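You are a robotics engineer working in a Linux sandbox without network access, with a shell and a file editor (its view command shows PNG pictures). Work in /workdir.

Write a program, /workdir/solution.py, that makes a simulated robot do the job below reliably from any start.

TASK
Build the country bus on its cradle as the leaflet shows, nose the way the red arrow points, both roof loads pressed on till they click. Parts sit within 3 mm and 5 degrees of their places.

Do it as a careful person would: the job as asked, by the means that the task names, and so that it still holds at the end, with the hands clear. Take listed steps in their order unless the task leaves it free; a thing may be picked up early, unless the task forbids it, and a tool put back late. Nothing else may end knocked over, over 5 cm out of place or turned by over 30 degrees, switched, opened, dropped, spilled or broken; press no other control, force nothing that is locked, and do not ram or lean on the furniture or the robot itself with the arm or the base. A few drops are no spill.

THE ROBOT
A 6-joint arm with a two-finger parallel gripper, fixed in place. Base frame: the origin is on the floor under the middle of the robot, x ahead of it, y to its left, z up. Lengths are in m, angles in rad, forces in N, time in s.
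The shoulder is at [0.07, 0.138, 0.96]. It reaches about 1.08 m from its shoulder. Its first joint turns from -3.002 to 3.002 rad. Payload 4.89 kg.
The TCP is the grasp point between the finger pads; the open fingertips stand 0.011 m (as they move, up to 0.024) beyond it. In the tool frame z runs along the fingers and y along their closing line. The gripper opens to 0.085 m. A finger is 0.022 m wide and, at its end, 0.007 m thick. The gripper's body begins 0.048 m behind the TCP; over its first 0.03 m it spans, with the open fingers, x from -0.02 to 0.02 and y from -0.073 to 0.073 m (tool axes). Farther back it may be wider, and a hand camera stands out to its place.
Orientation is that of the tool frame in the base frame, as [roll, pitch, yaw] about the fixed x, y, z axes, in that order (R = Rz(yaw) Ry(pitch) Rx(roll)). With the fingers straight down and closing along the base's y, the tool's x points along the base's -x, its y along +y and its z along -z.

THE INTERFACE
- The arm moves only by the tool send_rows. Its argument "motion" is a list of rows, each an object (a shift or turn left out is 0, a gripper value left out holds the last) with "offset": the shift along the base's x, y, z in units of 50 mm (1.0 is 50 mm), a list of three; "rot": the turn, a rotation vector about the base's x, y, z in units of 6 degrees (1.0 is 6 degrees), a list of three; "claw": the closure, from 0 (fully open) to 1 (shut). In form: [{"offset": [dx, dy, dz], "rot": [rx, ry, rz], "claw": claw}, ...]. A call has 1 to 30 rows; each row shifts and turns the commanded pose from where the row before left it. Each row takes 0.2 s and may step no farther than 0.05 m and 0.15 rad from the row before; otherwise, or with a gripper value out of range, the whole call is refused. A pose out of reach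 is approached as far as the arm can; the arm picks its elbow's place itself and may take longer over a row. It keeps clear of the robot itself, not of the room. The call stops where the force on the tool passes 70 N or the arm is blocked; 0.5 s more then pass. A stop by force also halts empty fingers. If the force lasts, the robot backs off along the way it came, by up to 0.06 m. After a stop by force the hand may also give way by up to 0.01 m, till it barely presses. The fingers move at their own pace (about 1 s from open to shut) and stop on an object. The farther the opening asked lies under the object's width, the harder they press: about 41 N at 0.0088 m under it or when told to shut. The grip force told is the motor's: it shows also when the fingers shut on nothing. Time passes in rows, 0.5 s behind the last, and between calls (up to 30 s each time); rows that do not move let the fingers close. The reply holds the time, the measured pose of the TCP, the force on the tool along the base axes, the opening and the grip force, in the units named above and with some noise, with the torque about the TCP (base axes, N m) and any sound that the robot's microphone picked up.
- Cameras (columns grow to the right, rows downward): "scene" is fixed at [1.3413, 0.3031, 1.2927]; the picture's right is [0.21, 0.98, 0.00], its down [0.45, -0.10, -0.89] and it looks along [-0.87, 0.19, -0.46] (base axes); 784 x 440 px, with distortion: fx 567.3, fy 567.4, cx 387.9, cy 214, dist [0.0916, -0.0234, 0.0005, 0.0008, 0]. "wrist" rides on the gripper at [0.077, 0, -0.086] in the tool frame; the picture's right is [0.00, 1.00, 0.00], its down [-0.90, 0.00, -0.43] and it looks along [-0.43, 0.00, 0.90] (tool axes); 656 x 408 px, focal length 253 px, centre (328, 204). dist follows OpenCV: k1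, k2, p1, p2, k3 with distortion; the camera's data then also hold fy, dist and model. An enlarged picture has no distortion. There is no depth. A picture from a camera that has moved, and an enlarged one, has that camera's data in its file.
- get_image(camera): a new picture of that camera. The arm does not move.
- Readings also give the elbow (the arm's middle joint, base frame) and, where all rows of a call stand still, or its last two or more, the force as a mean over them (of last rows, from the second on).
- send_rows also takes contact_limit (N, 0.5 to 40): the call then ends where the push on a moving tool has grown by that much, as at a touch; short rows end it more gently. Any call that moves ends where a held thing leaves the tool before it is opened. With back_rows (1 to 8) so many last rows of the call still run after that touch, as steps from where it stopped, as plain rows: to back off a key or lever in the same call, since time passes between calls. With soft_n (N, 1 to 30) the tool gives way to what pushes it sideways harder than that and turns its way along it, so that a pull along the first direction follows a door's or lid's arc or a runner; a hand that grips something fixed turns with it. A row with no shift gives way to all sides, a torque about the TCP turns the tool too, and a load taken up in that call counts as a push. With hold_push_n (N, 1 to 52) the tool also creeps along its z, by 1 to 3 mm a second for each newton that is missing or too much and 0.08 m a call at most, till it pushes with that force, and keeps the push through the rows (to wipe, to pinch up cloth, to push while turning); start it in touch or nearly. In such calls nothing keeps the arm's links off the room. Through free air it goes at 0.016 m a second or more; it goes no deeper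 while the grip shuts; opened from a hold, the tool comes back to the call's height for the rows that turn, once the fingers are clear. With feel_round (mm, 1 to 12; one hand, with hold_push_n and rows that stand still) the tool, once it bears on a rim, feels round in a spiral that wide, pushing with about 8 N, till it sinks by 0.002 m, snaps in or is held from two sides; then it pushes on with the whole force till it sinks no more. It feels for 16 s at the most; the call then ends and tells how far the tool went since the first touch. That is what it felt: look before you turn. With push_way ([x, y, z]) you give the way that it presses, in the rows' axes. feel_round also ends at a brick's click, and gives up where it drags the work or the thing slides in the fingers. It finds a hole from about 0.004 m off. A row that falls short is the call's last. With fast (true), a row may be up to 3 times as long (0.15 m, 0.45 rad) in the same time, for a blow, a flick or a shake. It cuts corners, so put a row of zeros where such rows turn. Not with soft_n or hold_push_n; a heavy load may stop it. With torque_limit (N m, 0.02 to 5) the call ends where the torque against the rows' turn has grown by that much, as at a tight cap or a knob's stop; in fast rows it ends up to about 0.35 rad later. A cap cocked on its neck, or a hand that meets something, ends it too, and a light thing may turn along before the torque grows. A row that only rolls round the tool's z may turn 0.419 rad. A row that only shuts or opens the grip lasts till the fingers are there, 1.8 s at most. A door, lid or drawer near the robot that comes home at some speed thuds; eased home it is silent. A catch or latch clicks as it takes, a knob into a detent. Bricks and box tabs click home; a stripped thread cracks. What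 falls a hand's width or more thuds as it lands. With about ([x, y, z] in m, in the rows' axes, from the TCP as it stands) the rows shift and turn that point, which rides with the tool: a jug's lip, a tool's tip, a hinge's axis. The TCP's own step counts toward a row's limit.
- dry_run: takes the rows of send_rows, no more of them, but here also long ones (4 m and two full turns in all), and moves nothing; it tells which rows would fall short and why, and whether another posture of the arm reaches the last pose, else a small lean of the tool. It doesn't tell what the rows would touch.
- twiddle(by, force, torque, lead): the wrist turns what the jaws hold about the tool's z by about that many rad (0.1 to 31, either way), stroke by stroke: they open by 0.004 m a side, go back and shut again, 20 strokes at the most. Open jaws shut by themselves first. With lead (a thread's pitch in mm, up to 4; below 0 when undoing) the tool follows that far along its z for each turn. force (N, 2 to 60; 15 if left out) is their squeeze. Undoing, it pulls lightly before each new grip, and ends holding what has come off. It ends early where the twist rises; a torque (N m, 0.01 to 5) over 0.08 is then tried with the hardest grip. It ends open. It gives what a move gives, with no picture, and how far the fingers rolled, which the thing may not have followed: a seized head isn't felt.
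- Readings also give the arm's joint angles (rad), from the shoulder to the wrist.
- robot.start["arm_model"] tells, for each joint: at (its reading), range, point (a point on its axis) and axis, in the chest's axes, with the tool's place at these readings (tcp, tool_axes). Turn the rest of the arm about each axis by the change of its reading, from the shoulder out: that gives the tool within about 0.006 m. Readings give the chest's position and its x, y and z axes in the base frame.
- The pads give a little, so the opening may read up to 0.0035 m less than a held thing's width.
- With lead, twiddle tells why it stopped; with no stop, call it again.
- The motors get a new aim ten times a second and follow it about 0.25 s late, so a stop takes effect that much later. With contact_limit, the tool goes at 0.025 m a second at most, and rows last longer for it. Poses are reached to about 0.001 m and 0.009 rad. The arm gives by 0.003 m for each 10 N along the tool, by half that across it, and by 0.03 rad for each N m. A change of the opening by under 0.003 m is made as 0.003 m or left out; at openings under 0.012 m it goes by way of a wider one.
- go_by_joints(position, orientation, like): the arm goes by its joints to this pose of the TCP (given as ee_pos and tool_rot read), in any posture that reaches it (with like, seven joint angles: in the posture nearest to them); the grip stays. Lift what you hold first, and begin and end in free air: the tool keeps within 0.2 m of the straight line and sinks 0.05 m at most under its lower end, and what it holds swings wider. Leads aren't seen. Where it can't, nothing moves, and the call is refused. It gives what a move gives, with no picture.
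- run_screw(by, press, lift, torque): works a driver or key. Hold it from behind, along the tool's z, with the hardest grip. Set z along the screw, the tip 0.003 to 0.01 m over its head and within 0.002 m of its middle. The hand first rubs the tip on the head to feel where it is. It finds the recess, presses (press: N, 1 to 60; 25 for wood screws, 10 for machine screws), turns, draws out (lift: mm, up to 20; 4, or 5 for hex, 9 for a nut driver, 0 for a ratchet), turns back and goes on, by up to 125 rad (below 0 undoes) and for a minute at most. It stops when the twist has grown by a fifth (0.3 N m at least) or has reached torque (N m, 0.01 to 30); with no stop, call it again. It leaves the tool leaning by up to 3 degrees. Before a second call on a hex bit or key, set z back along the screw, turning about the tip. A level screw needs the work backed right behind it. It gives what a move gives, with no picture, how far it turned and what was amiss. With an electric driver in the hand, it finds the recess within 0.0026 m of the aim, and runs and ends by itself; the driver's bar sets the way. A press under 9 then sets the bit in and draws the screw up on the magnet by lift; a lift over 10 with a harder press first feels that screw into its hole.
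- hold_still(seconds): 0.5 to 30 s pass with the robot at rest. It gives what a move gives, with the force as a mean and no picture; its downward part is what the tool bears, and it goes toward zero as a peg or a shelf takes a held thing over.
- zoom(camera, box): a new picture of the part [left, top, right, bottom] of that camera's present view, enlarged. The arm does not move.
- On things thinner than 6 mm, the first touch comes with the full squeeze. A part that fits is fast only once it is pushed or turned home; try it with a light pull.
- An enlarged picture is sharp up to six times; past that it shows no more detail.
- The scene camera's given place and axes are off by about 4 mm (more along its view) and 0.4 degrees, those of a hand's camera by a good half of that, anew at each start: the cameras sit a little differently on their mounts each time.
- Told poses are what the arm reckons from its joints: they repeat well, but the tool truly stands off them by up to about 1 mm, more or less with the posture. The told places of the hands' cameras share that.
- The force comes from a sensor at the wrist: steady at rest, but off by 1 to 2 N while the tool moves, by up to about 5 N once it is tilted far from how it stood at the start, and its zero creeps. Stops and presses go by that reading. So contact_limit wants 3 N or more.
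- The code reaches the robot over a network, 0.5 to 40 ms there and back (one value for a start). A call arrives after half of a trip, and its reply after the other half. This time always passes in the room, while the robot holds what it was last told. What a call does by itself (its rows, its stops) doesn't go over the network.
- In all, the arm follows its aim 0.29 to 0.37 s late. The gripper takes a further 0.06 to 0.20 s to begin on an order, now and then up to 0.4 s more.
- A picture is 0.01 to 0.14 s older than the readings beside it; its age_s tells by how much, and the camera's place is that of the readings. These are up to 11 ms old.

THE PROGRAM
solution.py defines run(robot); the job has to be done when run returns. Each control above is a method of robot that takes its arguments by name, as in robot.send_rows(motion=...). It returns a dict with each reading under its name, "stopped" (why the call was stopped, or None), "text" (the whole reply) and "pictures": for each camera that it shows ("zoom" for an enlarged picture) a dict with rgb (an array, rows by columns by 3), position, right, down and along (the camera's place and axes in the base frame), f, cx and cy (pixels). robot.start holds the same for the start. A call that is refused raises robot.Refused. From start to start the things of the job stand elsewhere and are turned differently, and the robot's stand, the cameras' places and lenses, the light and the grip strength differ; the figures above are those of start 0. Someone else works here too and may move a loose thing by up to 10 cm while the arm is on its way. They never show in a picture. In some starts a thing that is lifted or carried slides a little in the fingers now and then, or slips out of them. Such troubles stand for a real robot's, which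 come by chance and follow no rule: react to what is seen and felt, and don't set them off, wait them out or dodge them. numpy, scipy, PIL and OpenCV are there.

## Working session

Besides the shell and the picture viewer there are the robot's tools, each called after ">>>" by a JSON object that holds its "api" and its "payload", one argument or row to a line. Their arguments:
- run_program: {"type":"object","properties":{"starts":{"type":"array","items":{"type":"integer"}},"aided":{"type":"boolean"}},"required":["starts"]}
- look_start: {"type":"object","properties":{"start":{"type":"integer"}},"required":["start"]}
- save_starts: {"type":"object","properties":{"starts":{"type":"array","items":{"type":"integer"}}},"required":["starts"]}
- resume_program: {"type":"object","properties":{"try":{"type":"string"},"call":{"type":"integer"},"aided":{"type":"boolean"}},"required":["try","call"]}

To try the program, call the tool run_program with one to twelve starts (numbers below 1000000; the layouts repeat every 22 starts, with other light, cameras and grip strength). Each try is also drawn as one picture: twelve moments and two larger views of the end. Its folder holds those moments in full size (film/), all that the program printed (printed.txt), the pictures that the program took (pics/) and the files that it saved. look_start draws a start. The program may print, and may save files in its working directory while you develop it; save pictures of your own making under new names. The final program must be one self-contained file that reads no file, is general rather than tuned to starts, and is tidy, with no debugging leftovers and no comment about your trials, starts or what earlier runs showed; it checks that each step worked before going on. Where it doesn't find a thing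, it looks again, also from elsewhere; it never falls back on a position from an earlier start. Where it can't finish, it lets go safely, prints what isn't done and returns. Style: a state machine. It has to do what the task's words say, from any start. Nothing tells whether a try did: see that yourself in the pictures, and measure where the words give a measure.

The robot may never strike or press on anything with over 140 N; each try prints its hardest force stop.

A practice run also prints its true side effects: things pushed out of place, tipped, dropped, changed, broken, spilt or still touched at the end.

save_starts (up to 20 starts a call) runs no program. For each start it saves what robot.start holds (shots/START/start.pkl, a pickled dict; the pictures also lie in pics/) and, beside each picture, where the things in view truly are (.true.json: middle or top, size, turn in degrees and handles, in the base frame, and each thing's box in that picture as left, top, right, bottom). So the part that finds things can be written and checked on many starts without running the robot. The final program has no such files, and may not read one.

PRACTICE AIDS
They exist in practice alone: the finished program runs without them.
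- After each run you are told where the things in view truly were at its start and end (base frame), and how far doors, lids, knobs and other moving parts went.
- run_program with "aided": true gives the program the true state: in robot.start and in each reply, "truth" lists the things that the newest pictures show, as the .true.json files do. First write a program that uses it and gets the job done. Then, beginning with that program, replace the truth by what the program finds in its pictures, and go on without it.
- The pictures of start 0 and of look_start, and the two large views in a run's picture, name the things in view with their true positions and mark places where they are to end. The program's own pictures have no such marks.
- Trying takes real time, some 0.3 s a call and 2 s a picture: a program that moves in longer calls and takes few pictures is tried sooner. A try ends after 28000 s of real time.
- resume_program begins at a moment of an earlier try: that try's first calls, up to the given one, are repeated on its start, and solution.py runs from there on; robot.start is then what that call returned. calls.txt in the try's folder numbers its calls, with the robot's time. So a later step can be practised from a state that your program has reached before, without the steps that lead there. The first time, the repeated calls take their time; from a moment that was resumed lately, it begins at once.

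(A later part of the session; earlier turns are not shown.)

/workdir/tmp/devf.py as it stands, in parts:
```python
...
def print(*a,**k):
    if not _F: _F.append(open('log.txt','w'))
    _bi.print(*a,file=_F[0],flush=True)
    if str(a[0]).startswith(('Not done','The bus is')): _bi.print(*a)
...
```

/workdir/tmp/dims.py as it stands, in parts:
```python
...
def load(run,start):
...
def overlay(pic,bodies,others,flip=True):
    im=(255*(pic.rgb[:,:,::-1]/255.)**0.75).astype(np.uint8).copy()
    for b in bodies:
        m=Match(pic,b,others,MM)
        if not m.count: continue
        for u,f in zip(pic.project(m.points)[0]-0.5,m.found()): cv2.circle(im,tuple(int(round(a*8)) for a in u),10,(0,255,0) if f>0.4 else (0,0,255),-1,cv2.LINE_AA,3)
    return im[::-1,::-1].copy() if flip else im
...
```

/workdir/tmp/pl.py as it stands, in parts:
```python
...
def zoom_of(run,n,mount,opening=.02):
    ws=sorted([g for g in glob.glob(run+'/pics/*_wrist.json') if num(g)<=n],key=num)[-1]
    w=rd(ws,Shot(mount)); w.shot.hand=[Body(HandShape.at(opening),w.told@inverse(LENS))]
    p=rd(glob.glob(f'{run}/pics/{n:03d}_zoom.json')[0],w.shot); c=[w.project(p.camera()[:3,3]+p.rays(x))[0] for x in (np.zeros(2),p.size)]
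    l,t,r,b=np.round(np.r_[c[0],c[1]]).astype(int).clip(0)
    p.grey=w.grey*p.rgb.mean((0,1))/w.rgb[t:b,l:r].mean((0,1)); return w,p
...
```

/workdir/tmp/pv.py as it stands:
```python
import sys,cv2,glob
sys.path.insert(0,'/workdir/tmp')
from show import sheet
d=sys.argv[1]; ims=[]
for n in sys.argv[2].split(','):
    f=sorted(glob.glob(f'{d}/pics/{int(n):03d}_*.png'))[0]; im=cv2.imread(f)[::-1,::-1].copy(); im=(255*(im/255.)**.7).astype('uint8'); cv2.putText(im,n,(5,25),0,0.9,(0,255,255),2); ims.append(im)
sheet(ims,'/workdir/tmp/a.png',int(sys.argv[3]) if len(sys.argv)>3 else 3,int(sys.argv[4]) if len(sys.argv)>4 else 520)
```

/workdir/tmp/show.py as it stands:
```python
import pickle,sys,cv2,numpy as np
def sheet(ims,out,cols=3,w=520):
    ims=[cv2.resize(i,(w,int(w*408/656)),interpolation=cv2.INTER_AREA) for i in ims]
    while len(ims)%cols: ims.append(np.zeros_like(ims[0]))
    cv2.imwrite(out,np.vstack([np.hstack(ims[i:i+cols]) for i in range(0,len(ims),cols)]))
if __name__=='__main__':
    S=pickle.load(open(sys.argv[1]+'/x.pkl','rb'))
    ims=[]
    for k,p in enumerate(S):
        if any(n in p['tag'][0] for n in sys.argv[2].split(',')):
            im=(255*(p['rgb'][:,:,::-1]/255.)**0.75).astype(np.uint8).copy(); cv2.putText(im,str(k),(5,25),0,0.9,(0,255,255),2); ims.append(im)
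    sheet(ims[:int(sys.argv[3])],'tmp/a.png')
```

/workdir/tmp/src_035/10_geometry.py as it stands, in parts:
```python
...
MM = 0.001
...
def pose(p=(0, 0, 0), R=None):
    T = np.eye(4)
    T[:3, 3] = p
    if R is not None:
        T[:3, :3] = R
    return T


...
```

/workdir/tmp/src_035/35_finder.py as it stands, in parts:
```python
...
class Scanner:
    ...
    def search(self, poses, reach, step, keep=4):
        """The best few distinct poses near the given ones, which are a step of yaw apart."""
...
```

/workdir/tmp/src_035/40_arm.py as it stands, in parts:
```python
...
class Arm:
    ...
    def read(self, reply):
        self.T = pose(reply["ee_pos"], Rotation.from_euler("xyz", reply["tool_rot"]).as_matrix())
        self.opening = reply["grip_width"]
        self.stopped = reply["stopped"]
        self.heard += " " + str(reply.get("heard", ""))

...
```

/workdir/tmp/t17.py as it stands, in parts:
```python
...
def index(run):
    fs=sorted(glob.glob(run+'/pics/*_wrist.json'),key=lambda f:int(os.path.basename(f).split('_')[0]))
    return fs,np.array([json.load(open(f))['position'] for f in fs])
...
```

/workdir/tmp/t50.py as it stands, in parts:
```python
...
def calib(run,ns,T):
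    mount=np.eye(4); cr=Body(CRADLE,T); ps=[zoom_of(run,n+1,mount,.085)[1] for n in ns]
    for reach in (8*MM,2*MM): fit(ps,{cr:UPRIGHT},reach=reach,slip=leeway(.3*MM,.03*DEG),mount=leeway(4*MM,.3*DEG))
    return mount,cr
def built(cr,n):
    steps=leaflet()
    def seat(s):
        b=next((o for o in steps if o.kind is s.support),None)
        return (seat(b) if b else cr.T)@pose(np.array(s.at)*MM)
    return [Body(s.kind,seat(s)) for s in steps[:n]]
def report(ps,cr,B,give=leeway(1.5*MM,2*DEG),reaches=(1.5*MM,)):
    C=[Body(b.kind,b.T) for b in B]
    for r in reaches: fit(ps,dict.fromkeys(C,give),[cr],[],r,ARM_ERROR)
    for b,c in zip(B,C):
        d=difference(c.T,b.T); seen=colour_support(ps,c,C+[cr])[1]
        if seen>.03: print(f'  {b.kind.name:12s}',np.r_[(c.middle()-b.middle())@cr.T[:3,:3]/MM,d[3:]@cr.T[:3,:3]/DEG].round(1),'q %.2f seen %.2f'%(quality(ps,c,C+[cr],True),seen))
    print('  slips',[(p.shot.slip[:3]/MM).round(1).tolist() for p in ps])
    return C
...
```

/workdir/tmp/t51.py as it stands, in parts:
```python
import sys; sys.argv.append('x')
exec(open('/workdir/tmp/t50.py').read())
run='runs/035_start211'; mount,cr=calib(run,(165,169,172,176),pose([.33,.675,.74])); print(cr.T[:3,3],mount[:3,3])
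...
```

```bash
cd /workdir && cat src/30_vision.py
```

```text
# ---------------------------------------------------------------- pictures and pose fitting

class Body:
    """A thing of some kind, or a bare shape, at a pose."""

    def __init__(self, kind, T):
        self.kind, self.model, self.T = kind, getattr(kind, "model", kind), T
        self.quality = 0.0

    def cloud(self):
        return apply(self.T, self.model.cloud)

    def share_in(self, other):
        """How much of this body lies well inside the other."""
        if norm(self.middle() - other.middle()) > self.model.radius + other.model.radius:
            return 0.0
        core = apply(inverse(other.T) @ self.T, self.model.skin - 2 * MM * self.model.skin_normals)
        return np.mean(other.model.colour_at(core) != "")

    def cuts(self, other):
        return self.share_in(other) > 0.05

    def middle(self):
        return apply(self.T, self.model.centre)


class Shot:
    """One standpoint of a camera. Its slip is how far it truly stands off its told place.

    Where the camera's colour cast is not given, it is taken from the first picture.
    """

    def __init__(self, mount=None, hand=(), cast=None):
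        self.mount = np.eye(4) if mount is None else mount
        self.hand, self.cast = list(hand), cast
        self.slip = np.zeros(6)


class Picture:
    def __init__(self, data, shot):
        self.shot, self.f, self.centre = shot, data["f"], np.array([data["cx"], data["cy"]])
        rgb = np.ascontiguousarray(data["rgb"], np.float32)
        if shot.cast is None:
            shot.cast = colour_cast(rgb)
        self.rgb = np.round(rgb / shot.cast).clip(0, 255).astype(np.uint8)
        if data.get("dist") is not None:
            K = np.array([[self.f, 0, data["cx"]], [0, data.get("fy", self.f), data["cy"]], [0, 0, 1]])
            self.rgb = cv2.undistort(self.rgb, K, np.array(data["dist"], float))
        axes = Rotation.from_matrix(np.array([data["right"], data["down"], data["along"]]).T)
        self.told = pose(data["position"], axes.as_matrix())
        self.size = np.array(self.rgb.shape[1::-1])
        self.grey = table_grey(self.rgb)
        self._slopes = self._tints = None

    def camera(self):
        return nudged(self.told @ self.shot.mount, self.shot.slip)

    def project(self, points):
        """The points' pixels and depths."""
        q = apply(inverse(self.camera()), points)
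        depth = np.maximum(q[..., 2], 1e-3)
        return q[..., :2] / depth[..., None] * self.f + self.centre, depth

    def rays(self, pixels):
        flat = (np.asarray(pixels, float) - self.centre) / self.f
        return np.concatenate([flat, np.ones_like(flat[..., :1])], -1) @ self.camera()[:3, :3].T

    def shows(self, pixels, margin=3):
        return ((pixels > margin) & (pixels < self.size - 1 - margin)).all(-1)

    def on_level(self, pixels, height):
        """Where the pixels' rays meet the level plane of that height."""
        eye, rays = self.camera()[:3, 3], self.rays(pixels)
        return eye + rays * (height - eye[2]) / np.minimum(rays[..., 2:], -1e-3)

    def reduced(self, factor):
        """A coarser copy."""
        small = copy.copy(self)
        small.rgb = cv2.resize(self.rgb, None, fx=1 / factor, fy=1 / factor, interpolation=cv2.INTER_AREA)
        small.f, small.centre, small.size = self.f / factor, self.centre / factor, np.array(small.rgb.shape[1::-1])
        small._slopes = small._tints = None
        return small

    def slopes(self):
        """The colour gradients across and down, on a scale that lifts the dark tones."""
        if self._slopes is None:
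            tone = cv2.GaussianBlur((self.rgb.astype(np.float32) / 255 + 0.02) ** 0.7, (0, 0), 0.9)
            self._slopes = [cv2.Scharr(tone, -1, dx, 1 - dx, scale=1 / 32) for dx in (1, 0)]
        return self._slopes

    def tints(self):
        """Hue, saturation and value, with the table's grey as white."""
        if self._tints is None:
            smooth = cv2.GaussianBlur(self.rgb.astype(np.float32), (0, 0), 0.8)
            grey = self.grey.astype(np.float32)
            self._tints = cv2.cvtColor(stretched(smooth) / stretched(grey), cv2.COLOR_RGB2HSV)
            self._tints[..., 2] = (smooth / grey).max(2)
        return self._tints

    def silhouette(self, solids, T):
        """Which pixels the solids cover at that pose, and a rim round them."""
        mask = np.zeros(self.rgb.shape[:2], np.uint8)
        for solid in solids:
            pixels, depth = self.project(apply(T, solid.corners))
            if depth.min() > 5 * MM:
                cv2.fillConvexPoly(mask, cv2.convexHull(np.floor(pixels).astype(np.int32)), 1)
        return cv2.dilate(mask, np.ones((5, 5), np.uint8)) > 0


def stretched(rgb):
    """Undoes the way in which a camera squeezes bright tones, which would shift their hues."""
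    return rgb + 2.44 * np.maximum(rgb - 105, 0) ** 3 / 255 ** 2


def colour_cast(rgb):
    """A camera's gains for red, green and blue, taking the plainest bright surfaces in its picture as grey."""
    smooth = cv2.blur(rgb, (9, 9))
    level = smooth.mean(2)
    roughness = cv2.blur(np.abs(cv2.GaussianBlur(rgb.mean(2), (0, 0), 1.2) - level), (9, 9)) / (level + 1) ** 2
    colours = smooth[roughness <= np.percentile(roughness, 15)] + 1
    return np.median(colours / colours.mean(1, keepdims=True), 0)


def table_grey(rgb):
    """The colour of the commonest grey in a picture, which is the table's."""
    pixels = rgb[::5, ::5].reshape(-1, 3).clip(1).astype(float)
    chroma = np.log(pixels) - np.log(pixels).mean(1, keepdims=True)
    usable, grey = (pixels.min(1) > 50) & (pixels.max(1) < 250), np.full(3, 128.0)
    for radius in (0.25, 0.15, 0.08, 0.05, 0.05):
        near = usable & (np.linalg.norm(chroma - np.log(grey) + np.log(grey).mean(), axis=1) < radius)
        if near.any():
            grey = np.median(pixels[near], 0)
    return grey


def sample(image, pixels):
    """The image's values at a 2-d array of pixel positions, given from the picture's corner."""
    return cv2.remap(image, (pixels - 0.5).astype(np.float32), None, cv2.INTER_LINEAR)


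def in_sight(picture, points, bodies):
    """Which of the points are in the picture and hidden by none of the bodies."""
    eye = picture.camera()[:3, 3]
    seen = picture.shows(picture.project(points)[0])
    for body in list(bodies) + picture.shot.hand:
        which = np.flatnonzero(seen)
        to = body.middle() - eye
        if len(which) and (to @ to - (unit(points[which] - eye) @ to) ** 2).min() < body.model.radius ** 2:
            seen[which] = ~hidden_by(body.model.solids, body.T, eye, points[which])
    return seen


def visible_edges(picture, body, others, most=None):
    """The body's edge samples in the picture: points, normals in the picture and rim flags."""
    eye = picture.camera()[:3, 3]
    points, tangents, rim = body.model.outline(apply(inverse(body.T), eye))
    points, tangents = apply(body.T, points), tangents @ body.T[:3, :3].T
    keep = np.abs((unit(points - eye) * tangents).sum(1)) < 0.95
    if most:
        keep &= np.arange(len(keep)) * 0.618034 % 1 < 2 * most / len(body.model.edge_rows)
    keep[keep] = in_sight(picture, points[keep], [body] + [b for b in others if b is not body])
    points, tangents = points[keep], tangents[keep]
    along = unit(picture.project(points + tangents * 0.1 * MM)[0] - picture.project(points)[0])
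    return points, along[:, ::-1] * [-1, 1], rim[keep]


EDGE_CONTRAST = 0.012


class Match:
    """The edges that a picture shows near a body's own edges."""

    def __init__(self, picture, body, others, reach):
        self.picture, self.body = picture, body
        self.points, normals, self.rim = visible_edges(picture, body, others)
        self.count = len(self.points)
        if not self.count:
            return
        pixels, depth = picture.project(self.points)
        self.pixels, self.normals, self.pixel = pixels, normals, depth / picture.f
        span = int(np.clip(reach / np.median(self.pixel), 3, 60)) + 1
        line = pixels[:, None] + normals[:, None] * np.arange(-span, span + 1)[:, None]
        side = normals[:, None, ::-1] * [-1.5, 1.5]
        gx, gy = (sum(sample(g, line + k * side) for k in (-1, 0, 1)) / 3 for g in picture.slopes())
        nx, ny = normals[:, 0, None, None], normals[:, 1, None, None]
        response = np.linalg.norm(gx * nx + gy * ny, axis=2) - 0.7 * np.linalg.norm(gy * nx - gx * ny, axis=2)
        before, here, after = response[:, :-2], response[:, 1:-1], response[:, 2:]
        peaks = np.where((here > before) & (here >= after), np.maximum(here, 0), 0)
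        where = np.arange(1 - span, span) + 0.5 * (before - after) / np.minimum(before + after - 2 * here, -1e-9)
        best = np.argsort(-peaks, axis=1)[:, :5]
        height = np.take_along_axis(peaks, best, 1)
        self.strength = height ** 2 / (height ** 2 + EDGE_CONTRAST ** 2)
        self.offsets = np.where(height > 0, np.take_along_axis(where, best, 1), 0) * self.pixel[:, None]
        flat = (pixels - picture.centre) / picture.f
        self.across = np.c_[normals, -(normals * flat).sum(1)] @ picture.camera()[:3, :3].T

    def jacobian(self, pivot):
        return np.c_[self.across, np.cross(self.points - pivot, self.across)]

    def pull(self, moved, blur):
        """For each sample, the offset of the edge that it belongs to and a weight."""
        blur = np.maximum(blur, 0.8 * self.pixel)[:, None]
        like = self.strength * np.exp(-0.5 * ((self.offsets - moved[:, None]) / blur) ** 2)
        total = like.sum(1) + 1e-12
        noise = np.hypot(0.6 * MM, 1.5 * self.pixel) * np.sqrt(2 * MM / self.body.model.step)
        return (like * self.offsets).sum(1) / total, total / (total + 0.15) / noise ** 2

    def found(self):
        """For each sample, how surely the picture has an edge right there."""
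        close = np.abs(self.offsets) < np.maximum(0.5 * MM, 1.1 * self.pixel)[:, None]
        return (self.strength * close).max(1)


def leeway(shift, angle, R=None):
    """The information matrix of a pose that is known to these sigmas, in the axes R."""
    axes = np.kron(np.eye(2), np.eye(3) if R is None else R[:3, :3])
    return axes @ np.diag(np.r_[np.broadcast_to(shift, 3), np.broadcast_to(angle, 3)] ** -2.0) @ axes.T


def fit(pictures, loose, fixed=(), others=(), reach=2 * MM, slip=None, mount=None):
    """Moves the loose bodies till their edges lie on those in the pictures.

    loose maps each body to the leeway of its present pose. The fixed bodies are matched but stay
    put; the others only hide things. With slip or mount (leeways) each shot's standpoint, or the
    camera's place on the hand, is fitted too.
    """
    shots = list(dict.fromkeys(picture.shot for picture in pictures))
    index = {item: 6 * k for k, item in enumerate(list(loose) + (shots if slip is not None else []))}
    size = 6 * len(index) + 6
    prior = np.zeros((size, size))
    for item, k in index.items():
        prior[k:k + 6, k:k + 6] = loose.get(item, slip)
    prior[-6:, -6:] = leeway(1e-7, 1e-7) if mount is None else mount
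    scene = list(dict.fromkeys([*loose, *fixed, *others]))
    total = np.zeros(size)
    blurs = [reach]
    while blurs[-1] > 0.25 * MM:
        blurs.append(max(blurs[-1] * 0.5, 0.25 * MM))
    for blur in blurs:
        terms = []
        for picture in pictures:
            camera = picture.camera()
            for body in [*loose, *fixed]:
                match = Match(picture, body, scene, 2.5 * blur + 0.5 * MM)
                if not match.count:
                    continue
                J = np.zeros((match.count, size))
                by_camera = -match.jacobian(camera[:3, 3])
                J[:, -6:] = by_camera @ np.kron(np.eye(2), camera[:3, :3])
                if body in index:
                    J[:, index[body]:index[body] + 6] = match.jacobian(body.T[:3, 3])
                if picture.shot in index:
                    J[:, index[picture.shot]:index[picture.shot] + 6] = by_camera
                terms.append((match, J))
        step = np.zeros(size)
        for share in (1.0, 1.0, 0.85, 0.85, 0.7, 0.7, 0.6, 0.6):
            H, g = prior.copy(), -prior @ total
            for match, J in terms:
                offset, weight = match.pull(J @ step, blur * share)
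                H += J.T @ (J * weight[:, None])
                g += J.T @ (weight * offset)
            step = np.linalg.solve(H, g)
        total += step
        for item, k in index.items():
            if item in loose:
                item.T = nudged(item.T, step[k:k + 6])
            else:
                item.slip = item.slip + step[k:k + 6]
        if mount is not None:
            shots[0].mount[:] = shots[0].mount @ nudged(np.eye(4), step[-6:])


def edge_support(pictures, body, others):
    """How much of the body's visible outline the pictures bear out, on the whole and on its weakest side."""
    compass = np.array([np.cos(np.arange(8) * np.pi / 4), np.sin(np.arange(8) * np.pi / 4)])
    found, weights, sides = [], [], []
    for picture in pictures:
        match = Match(picture, body, others, MM)
        if match.count:
            outward = np.sign((match.normals * (match.pixels - match.pixels.mean(0))).sum(1, keepdims=True))
            found.append(match.found())
            weights.append(np.where(match.rim, 1.0, 0.4))
            sides.append(np.maximum(outward * match.normals @ compass, 0) ** 2)
    if not found:
        return 0.0
    found, weights = np.concatenate(found), np.concatenate(weights)
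    sides, whole = np.vstack(sides) * weights[:, None], found @ weights / weights.sum()
    return float(np.sqrt(whole * ((found @ sides + whole / 2) / (sides.sum(0) + 0.5)).min()))
```

```bash
cd /workdir && python3 - <<'EOF'
import glob,json,os,numpy as np
for f in sorted(glob.glob('/workdir/runs/035_start203/pics/*_wrist.json'),key=lambda f:int(os.path.basename(f).split('_')[0])):
    n=int(os.path.basename(f).split('_')[0]); d=json.load(open(f))
    if 370<n<425 or 110<n<142: print(n,np.round(d['position'],3),np.round(d['along'],2))
EOF
python3 tmp/pv.py runs/035_start203 503,506,509,512 2 780
```

```text
111 [0.484 0.575 0.972] [-0.17 -0.   -0.99]
114 [0.382 0.693 0.964] [ 0.   -0.71 -0.7 ]
118 [0.393 0.606 0.986] [ 0.   -0.71 -0.7 ]
123 [0.469 0.477 0.894] [-0.43 -0.02 -0.9 ]
130 [0.456 0.575 0.917] [-0.43 -0.   -0.9 ]
133 [0.456 0.573 0.896] [-0.42  0.   -0.91]
139 [0.456 0.573 0.921] [-0.42  0.01 -0.91]
372 [0.672 0.568 0.95 ] [-0.71 -0.   -0.7 ]
375 [0.649 0.565 0.938] [-0.42  0.   -0.91]
381 [0.504 0.574 0.998] [-0.43  0.   -0.9 ]
384 [0.504 0.574 0.982] [-0.43  0.   -0.9 ]
389 [0.504 0.574 0.995] [-0.43  0.   -0.9 ]
393 [0.583 0.723 0.915] [-0.71  0.   -0.71]
396 [0.605 0.717 0.863] [-0.71  0.03 -0.71]
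403 [0.118 0.575 0.945] [ 0.71  0.   -0.7 ]
406 [0.123 0.576 0.904] [ 0.71 -0.01 -0.7 ]
412 [0.145 0.575 0.96 ] [ 0.71 -0.   -0.71]
415 [0.002 0.605 0.967] [ 0.72 -0.   -0.7 ]
418 [0.107 0.53  0.874] [ 0.1   0.42 -0.9 ]
424 [0.424 0.574 1.003] [-0.42  0.   -0.91]
```

View /workdir/tmp/a.png

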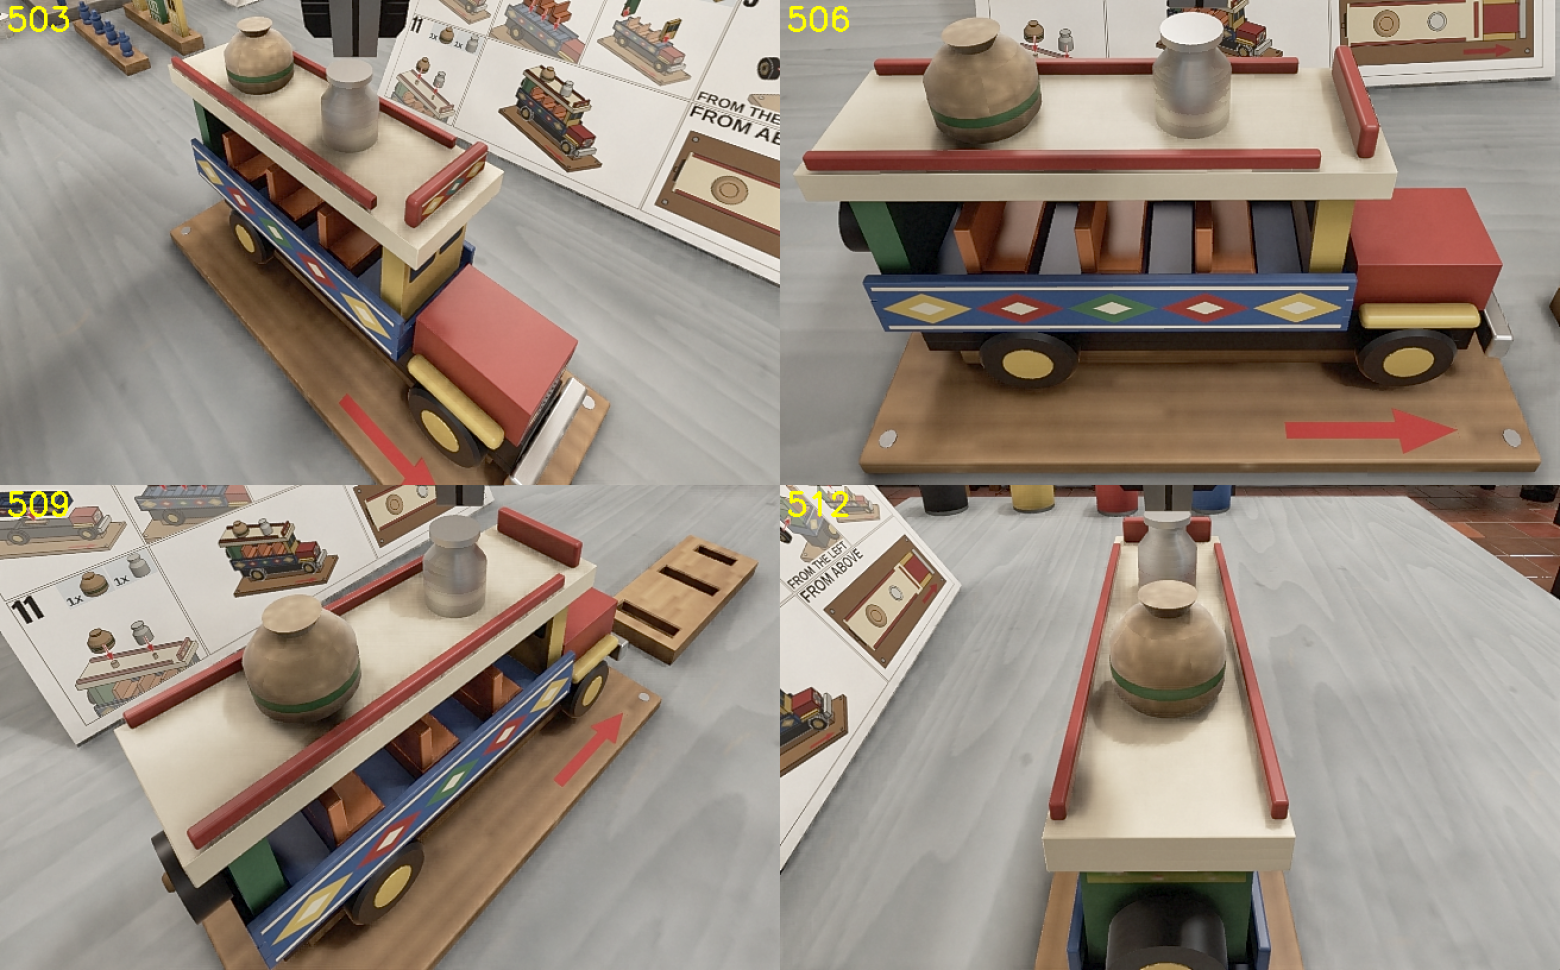

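```bash
cd /workdir && python3 - <<'EOF'
import glob,json,os,numpy as np
for f in sorted(glob.glob('/workdir/runs/035_start203/pics/*_wrist.json'),key=lambda f:int(os.path.basename(f).split('_')[0])):
    n=int(os.path.basename(f).split('_')[0]); d=json.load(open(f))
    if 75<n<112: print(n,np.round(d['position'],3),np.round(d['along'],2))
EOF
```

```text
82 [0.08  0.417 1.164] [-0.    0.27 -0.96]
84 [0.046 0.397 1.164] [-0.    0.27 -0.96]
88 [0.082 0.718 1.164] [ 0.    0.26 -0.96]
90 [0.046 0.698 1.164] [ 0.    0.27 -0.96]
93 [0.412 0.641 1.158] [-0.    0.43 -0.9 ]
95 [0.376 0.622 1.158] [-0.    0.43 -0.9 ]
99 [0.718 0.623 1.264] [-0.02 -0.09 -1.  ]
101 [0.678 0.613 1.264] [-0.02 -0.09 -1.  ]
104 [0.263 0.575 0.964] [ 0.71 -0.   -0.7 ]
107 [0.381 0.472 0.972] [ 0.    0.16 -0.99]
111 [0.484 0.575 0.972] [-0.17 -0.   -0.99]
```

```bash
cd /workdir && cat > tmp/t52.py <<'EOF'
import sys; sys.argv.append('x')
exec(open('/workdir/tmp/t50.py').read())
run='runs/035_start203'; mount,cr=calib(run,(104,107,111,114),pose([.38,.575,.74])); print(cr.T[:3,3],mount[:3,3])
B=built(cr,15); ims=[]
for n,k,op in ((407,11,.03),(413,12,.05),(425,12,.058),(428,12,.058),(434,13,.07),(457,14,.05),(486,15,.04)):
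    print('pic',n); w,p=zoom_of(run,n,mount,op); C=report([w,p],cr,B[:k],reaches=(3*MM,1.5*MM)); ims.append(overlay(p,C,C))
print('review'); ps=[zoom_of(run,n,mount,.0)[1] for n in (503,506,509,512)]; C=report(ps,cr,B,reaches=(4*MM,1.5*MM)); ims+=[overlay(p,C+[cr],C) for p in ps[1:3]]
sheet(ims,'/workdir/tmp/a.png',3,520)
EOF
OMP_NUM_THREADS=1 python3 tmp/t52.py 2>&1 | grep -E "^\[|pic|tail|spare|body|roof|wind|review|chassis"
```

```text
[0.381 0.574 0.74 ] [-0.001  0.    -0.   ]
pic 407
  chassis      [ 0.  -0.   0.2  0.   0.2  0. ] q 0.79 seen 0.04
  body         [ 0.4  0.   0.2 -0.   0.3  0.1] q 0.03 seen 0.03
  tail board   [-2.6  0.8 -1.6 -0.5 -1.9 -0.7] q 0.07 seen 0.26
pic 413
  body         [ 0.7  0.2 -0.2  0.3  0.4  0.2] q 0.57 seen 0.06
  tail board   [ 1.   0.3  0.   0.  -0.4  0.2] q 0.67 seen 0.21
  windscreen   [-0.2  0.3  0.3 -0.1 -2.3 -0.4] q 0.68 seen 0.13
  spare wheel  [ 0.1  0.3 -0.   0.  -0.3  0.1] q 0.67 seen 0.49
pic 425
  body         [ 5.5  6.2 17.  -1.9  5.   1.1] q 0.00 seen 0.34
  tail board   [ 2.7  4.9  2.6 -2.6  3.7  2.4] q 0.00 seen 0.33
  windscreen   [ 2.3 -2.2 -0.2  1.9  2.5  0.2] q 0.00 seen 0.13
pic 428
  body         [ 0.9  1.7 25.6  1.1  2.9  0.6] q 0.00 seen 0.39
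  tail board   [2.2 1.4 0.3 0.7 2.7 0.6] q 0.00 seen 0.26
  windscreen   [ 3.  -2.3 -3.2  1.8  2.3  0.4] q 0.00 seen 0.13
pic 434
  roof         [-0.1 -0.1 -0.1 -0.  -0.4  0.1] q 0.77 seen 0.58
pic 457
  body         [-0.7  0.3  0.6 -0.5  1.2  0.2] q 0.39 seen 0.05
  tail board   [-2.7 -0.1 -0.   0.  -2.4  0.5] q 0.00 seen 0.08
  roof         [-2.9 -1.9 -2.  -1.3 -4.7 -2.5] q 0.39 seen 0.42
pic 486
  body         [ 0.7  0.1  0.3 -0.   0.4 -0.1] q 0.58 seen 0.09
  tail board   [ 0.1  0.1 -0.  -0.3 -0.1 -0.3] q 0.34 seen 0.07
  windscreen   [ 0.4  1.  -0.5 -0.6 -0.1  0.4] q 0.46 seen 0.05
  roof         [ 0.4 -0.1 -0.1 -0.  -0.1  0.2] q 0.68 seen 0.35
review
  chassis      [-0.6 -0.1 -0.2  0.7  0.5  0.2] q 0.66 seen 0.06
  body         [-1.2  0.2  0.4  0.4  0.   0.1] q 0.45 seen 0.23
  tail board   [-1.7  0.7  1.  -0.   0.3  0. ] q 0.45 seen 0.19
  windscreen   [-1.7  0.4 -0.4  0.  -0.1 -0. ] q 0.60 seen 0.17
  spare wheel  [-3.9  0.7 -1.   0.  -0.3 -0.1] q 0.60 seen 0.24
  roof         [-1.4  0.3 -0.3 -0.1  0.1  0.1] q 0.79 seen 0.76
```

```bash
cd /workdir && cat > tmp/t53.py <<'EOF'
import glob,re,numpy as np
for f in sorted(glob.glob('/workdir/runs/0[23]*/log.txt')):
    L=open(f).read().split('\n')
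    def last(pat):
        m=[l for l in L if re.search(pat,l)]
        if not m: return None,None
        l=m[-1]; t=float(l[1:7]); v=re.search(r'\[([-\d. e]+)\]',l[l.index(']')+1:])
        return t,np.array(v.group(1).split(),float)
    t0,a=last(r'verify spare wheel'); t1,b=last('review spare wheel +\['); _,c=last('review tail board +\['); _,d=last('review body +\['); _,e=last('review roof +\['); _,i=last('insert spare wheel')
    if a is None or b is None: continue
    fm=lambda v,k:'  -  ' if v is None else '%5.1f'%v[k]
    print(f.split('/')[-2],'ins',fm(i,0),'ver',fm(a,0),'end spare',fm(b,0),'tail',fm(c,0),fm(c,4),'body',fm(d,0),'roof',fm(e,0),'dt %.0f'%(t1-t0),'nudged' if any('nudge spare' in l for l in L) else '')
EOF
python3 tmp/t53.py 2>/dev/null
```

```text
020_start126 ins   0.2 ver  -0.2 end spare  -0.8 tail  -0.3  -0.9 body  -1.1 roof  -1.2 dt 248 
020_start127 ins   1.3 ver   0.7 end spare   0.0 tail   0.1  -0.1 body  -0.1 roof  -0.6 dt 211 
020_start130 ins   0.3 ver   0.0 end spare  -0.2 tail  -0.1   0.1 body  -0.4 roof  -0.1 dt 202 
020_start133 ins   0.8 ver  -0.1 end spare   0.0 tail   0.1   0.1 body  -0.1 roof   0.5 dt 155 
025_start1011 ins   0.8 ver   0.3 end spare  -0.5 tail  -0.2  -0.4 body  -0.7 roof  -0.8 dt 185 
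025_start1013 ins   0.8 ver   0.4 end spare  -0.2 tail   0.1  -0.4 body  -0.2 roof  -1.0 dt 151 
025_start1031 ins   0.7 ver   0.6 end spare  -0.7 tail  -0.1  -0.4 body  -0.8 roof  -0.9 dt 196 
025_start1047 ins   0.8 ver   0.4 end spare   0.2 tail   0.4  -0.5 body  -0.1 roof  -0.5 dt 207 
025_start1061 ins   0.9 ver   0.5 end spare   0.3 tail   0.6  -0.4 body   0.0 roof   0.2 dt 159 
025_start1071 ins   0.8 ver   0.6 end spare  -0.0 tail  -0.0  -0.2 body  -0.4 roof  -0.5 dt 181 
025_start132 ins   0.0 ver  -0.2 end spare  -1.2 tail  -0.8  -0.1 body  -1.0 roof  -0.6 dt 266 
026_start134 ins   0.7 ver   0.3 end spare  -0.2 tail  -0.0  -0.4 body   0.0 roof  -0.9 dt 155 
026_start135 ins   0.2 ver   0.3 end spare  -0.6 tail  -0.3  -0.3 body  -0.8 roof  -0.8 dt 153 
026_start136 ins   0.3 ver   0.1 end spare  -0.5 tail  -0.5   0.1 body  -0.3 roof  -0.2 dt 160 
026_start137 ins   0.5 ver   0.1 end spare   0.0 tail   0.2  -0.4 body  -0.3 roof  -0.3 dt 138 
026_start138 ins   1.1 ver   1.0 end spare   0.4 tail   0.7  -0.3 body   0.1 roof   0.5 dt 168 
026_start139 ins   0.7 ver  -0.7 end spare  -1.4 tail  -0.2  -0.3 body  -0.3 roof  -0.6 dt 167 
026_start140 ins   0.1 ver   0.1 end spare  -0.4 tail   0.2  -0.3 body  -0.4 roof  -0.2 dt 141 
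026_start141 ins   1.3 ver   0.8 end spare   0.3 tail   0.6  -0.5 body   0.0 roof  -0.4 dt 161 
026_start142 ins   0.3 ver  -0.2 end spare  -0.0 tail   0.2  -0.4 body   0.2 roof   0.4 dt 157 
026_start143 ins   0.3 ver   0.3 end spare  -1.8 tail  -1.1  -0.8 body  -1.3 roof  -2.1 dt 136 
026_start144 ins   1.2 ver   0.6 end spare   0.3 tail   0.4  -0.1 body   0.1 roof  -0.2 dt 159 
028_start146 ins   1.1 ver   1.2 end spare   0.2 tail   0.2   0.1 body   0.0 roof  -0.2 dt 197 
029_start146 ins   0.6 ver   0.8 end spare   0.0 tail   0.1   0.2 body  -0.1 roof   0.1 dt 188 
029_start157 ins   0.9 ver  -2.2 end spare   1.2 tail  -0.9   0.3 body  -1.1 roof  -0.7 dt 135 
029_start158 ins   0.9 ver   0.3 end spare  -0.5 tail  -0.4  -0.2 body  -0.7 roof  -0.4 dt 152 
029_start159 ins   0.7 ver  -0.0 end spare  -1.0 tail  -0.2  -0.5 body  -0.6 roof  -0.6 dt 150 
029_start160 ins   0.0 ver   0.4 end spare  -0.4 tail  -0.1  -0.5 body  -0.7 roof  -0.7 dt 148 
029_start168 ins   0.6 ver   0.5 end spare  -0.7 tail  -0.6  -0.0 body  -0.4 roof  -0.7 dt 179 
030_start161 ins   0.5 ver  -0.1 end spare  -1.0 tail   0.1  -0.3 body  -0.3 roof  -0.8 dt 137 
030_start162 ins  -0.5 ver  -0.4 end spare  -0.6 tail   0.2  -0.5 body  -0.1 roof   0.6 dt 170 
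030_start163 ins   0.9 ver   0.4 end spare  -0.6 tail  -0.7   0.1 body  -0.5 roof  -0.3 dt 142 
030_start164 ins   0.4 ver   0.2 end spare  -0.3 tail  -0.3   0.0 body  -0.4 roof  -0.5 dt 219 
030_start165 ins   0.7 ver   0.8 end spare   0.7 tail   0.7  -0.2 body   0.2 roof   0.0 dt 171 
030_start166 ins  -0.1 ver  -0.8 end spare  -0.5 tail   0.1  -0.3 body  -0.2 roof  -0.0 dt 159 
030_start167 ins   1.2 ver   1.0 end spare   0.1 tail   0.6  -0.6 body  -0.1 roof  -0.4 dt 199 
030_start168 ins   1.2 ver   0.3 end spare  -0.2 tail   0.4  -0.2 body   0.1 roof   0.1 dt 192 
030_start169 ins   0.6 ver   0.7 end spare   0.1 tail  -0.0   0.3 body  -0.1 roof  -0.3 dt 143 
030_start170 ins   1.4 ver   0.7 end spare  -0.1 tail   0.1  -0.2 body  -0.2 roof  -0.2 dt 157 
030_start171 ins   0.0 ver  -0.1 end spare  -0.4 tail   0.0  -0.6 body  -0.8 roof  -0.7 dt 168 
030_start172 ins   0.6 ver  -0.1 end spare   0.2 tail   0.5  -0.5 body   0.1 roof  -0.4 dt 157 
032_start157 ins   -   ver  -1.8 end spare  -1.0 tail  -1.2   0.4 body  -1.0 roof  -0.5 dt 693 nudged
033_start177 ins   1.1 ver   0.7 end spare  -0.2 tail   0.2  -0.8 body  -0.4 roof  -1.0 dt 219 nudged
033_start185 ins   0.2 ver   0.1 end spare  -0.1 tail  -0.1  -0.2 body   0.2 roof  -0.1 dt 155 nudged
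033_start186 ins  -0.0 ver   0.2 end spare  -0.3 tail  -0.6   0.2 body  -0.4 roof   0.1 dt 162 nudged
033_start187 ins   0.4 ver   0.7 end spare  -0.2 tail   0.2  -0.6 body  -0.6 roof  -0.9 dt 171 nudged
033_start188 ins   0.6 ver   0.1 end spare   0.3 tail   0.7  -0.3 body   0.1 roof   0.7 dt 247 nudged
033_start189 ins   1.0 ver   0.5 end spare   0.1 tail   0.3  -0.5 body  -0.1 roof  -0.2 dt 191 nudged
033_start190 ins   0.5 ver   0.1 end spare  -0.8 tail  -0.7  -0.3 body  -0.8 roof  -0.4 dt 203 nudged
033_start192 ins   0.8 ver  -0.7 end spare  -0.4 tail   0.2  -0.8 body  -0.5 roof  -0.4 dt 165 nudged
034_start187 ins   1.3 ver   1.0 end spare   0.1 tail   0.6  -0.5 body  -0.1 roof  -0.5 dt 154 
034_start191 ins   0.9 ver   0.0 end spare  -0.5 tail  -0.3   0.0 body  -0.4 roof  -0.5 dt 134 
034_start193 ins   0.4 ver  -0.2 end spare   0.2 tail   0.5  -0.2 body  -0.1 roof  -0.1 dt 180 
034_start194 ins   1.7 ver   0.7 end spare   0.5 tail   0.6  -0.1 body   0.6 roof  -0.1 dt 152 
034_start195 ins   0.9 ver   1.1 end spare  -1.9 tail  -1.7  -0.1 body  -1.1 roof  -2.1 dt 152 
034_start196 ins   0.9 ver  -0.1 end spare  -0.2 tail   0.5  -0.8 body  -0.2 roof  -0.4 dt 142 
034_start197 ins   0.1 ver  -0.2 end spare  -0.0 tail  -0.1   0.0 body  -0.3 roof  -0.2 dt 198 
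034_start198 ins   0.1 ver  -0.3 end spare  -0.7 tail  -0.4  -0.0 body  -0.5 roof  -0.2 dt 156 
034_start199 ins   0.0 ver  -0.2 end spare  -0.3 tail   0.1  -0.2 body  -0.3 roof  -0.1 dt 150 
034_start200 ins   0.4 ver   0.1 end spare  -0.1 tail   0.0   0.0 body  -0.3 roof  -0.7 dt 145 
034_start202 ins   0.7 ver   0.9 end spare   0.3 tail   0.5  -0.3 body   0.0 roof  -0.3 dt 155 
```

```bash
cd /workdir && grep -n "def fingertips_on" -A32 src/50_planner.py; grep -n "def viewpoint" -A32 src/50_planner.py; grep -n "def hover" -A16 src/50_planner.py
```

```text
104:def fingertips_on(obstacles, now, point, way, opening):
105-    """A clear tool pose in which the fingertips touch the point, or straddle it if open, to push it that way."""
106-    downward = way[2] < -0.5
107-    ahead = unit((point - obstacles.chain.base) * [1, 1, 0]) if downward else way
108-    corners = np.array(list(itertools.product((-1, 1), (-1, 1), [1]))) * [11 * MM, opening / 2 + 7 * MM, tip_reach(opening)]
109-    for lean in np.array([0, 8, 16, 24, 36, 48] if downward else [25, 15, 35, 8, 45]) * DEG:
110-        axes = [turn(np.cross(ahead, Z) * lean) @ turn(Z * (np.arctan2(ahead[1], ahead[0]) + yaw * DEG)) @ DOWN
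111-                for yaw in range(0, 360, 15 if downward else 45)]
112-        for R in sorted(axes, key=lambda R: norm(rotvec(R @ now[:3, :3].T))):
113-            tips = corners @ R.T
114-            T = pose(point - tips[tips @ way > (tips @ way).max() - 3.5 * MM].mean(0), R)
115-            ends = np.array([T, shifted(T, -15 * MM * way), shifted(T, 40 * MM * Z - 15 * MM * way)])
116-            if obstacles.chain.solve(ends)[1].min() > 0.1 and min(obstacles.gap(end, opening) for end in ends) > 3 * MM:
117-                return T
118-    raise NoWay("there is no clear way to press there")
119-
120-
121-def way_into_the_open(obstacles, tool, cloud, length):
122-    """The level shift of that length which frees a thing most, with the tool riding on it."""
123-    walls = cKDTree(obstacles.points[obstacles.points[:, 2] > cloud[:, 2].min() + 3 * MM])
124-
125-    def merit(shift):
126-        room = [min(walls.query(cloud[::5] + shift * share)[0].min(), length) for share in (0.2, 0.5, 1)]
127-        return sum(room) - 0.5 * abs(norm((tool[:3, 3] + shift - obstacles.chain.base)[:2]) - EASY_REACH)
128-
129-    for shift in sorted((T[:3, 0] * length for T in turns(Z, 16)), key=merit, reverse=True):
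130-        path = [shifted(tool, shift * share) for share in (0.3, 0.6, 1)]
131-        if all(obstacles.chain.reaches(T) and obstacles.gap(T, 0) > 0 for T in path):
132-            return shift
133-    raise NoWay("there is no way into the open")
134-
135-
136-SIGHT = turn(-Y * 10 * DEG) @ Z
139:def viewpoint(obstacles, now, opening, target, distance, wanted, size, lengthwise=np.zeros(3)):
140-    """A clear tool pose from which the camera sees the target, near one of the wanted directions.
141-
142-    The picture's long side is laid lengthwise where that is given.
143-    """
144-    options = []
145-    for yaw, lean, share in itertools.product(range(0, 360, 15), (-35, -20, -10, 0, 10, 20, 30, 40), (1, 1.25, 1.6)):
146-        R = turn(Z * yaw * DEG) @ turn(-Y * lean * DEG) @ DOWN
147-        cost = np.arccos((np.array(wanted) @ R @ SIGHT).max().clip(-1, 1)) * 4 + abs(lean) / 60 + 2 * (share - 1)
148-        cost += norm(np.cross(R[:, 1], lengthwise))
149-        options.append((cost, pose(target - R @ (SIGHT * distance * share + LENS[:3, 3]), R)))
150-    costs, poses = (np.array(column) for column in zip(*options))
151-    joints, slack, _ = obstacles.chain.solve(poses)
152-    costs += 0.3 * np.abs(joints[:, 5] - obstacles.chain.solve(now)[0][5]) + 2 * np.maximum(0.3 - slack, 0)
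153-    for k in np.argsort(costs):
154-        T = poses[k]
155-        if slack[k] > 0.1 and obstacles.gap(T, opening) > 15 * MM \
156-                and not obstacles.blocks_view(apply(T, LENS[:3, 3]), target, size):
157-            return T
158-    raise NoWay("there is no clear place to look from")
159-
160-
161-# ---------------------------------------------------------------- choosing grips
162-
163-def openings_for(width):
164-    return [max(width + spare * MM, 14 * MM) for spare in (14, 9, 5)]
165-
166-
167-class Grips:
168-    """Tool poses in a thing's own frame, with the width that each takes and a cost."""
169-    known = {}
170-
171-    def __init__(self, kind, poses, widths, costs):
96:def hover(obstacles, T, way, opening, load=None):
97-    """The nearest pose that way from T with room to spare all round."""
98-    for rise in np.arange(0, 0.35, 5 * MM):
99-        if obstacles.gap(shifted(T, way * rise), opening, load) > (12 * MM if load is None else 18 * MM):
100-            return shifted(T, way * rise)
101-    raise NoWay("there is no room over the place")
102-
103-
104-def fingertips_on(obstacles, now, point, way, opening):
105-    """A clear tool pose in which the fingertips touch the point, or straddle it if open, to push it that way."""
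106-    downward = way[2] < -0.5
107-    ahead = unit((point - obstacles.chain.base) * [1, 1, 0]) if downward else way
108-    corners = np.array(list(itertools.product((-1, 1), (-1, 1), [1]))) * [11 * MM, opening / 2 + 7 * MM, tip_reach(opening)]
109-    for lean in np.array([0, 8, 16, 24, 36, 48] if downward else [25, 15, 35, 8, 45]) * DEG:
110-        axes = [turn(np.cross(ahead, Z) * lean) @ turn(Z * (np.arctan2(ahead[1], ahead[0]) + yaw * DEG)) @ DOWN
111-                for yaw in range(0, 360, 15 if downward else 45)]
112-        for R in sorted(axes, key=lambda R: norm(rotvec(R @ now[:3, :3].T))):
```

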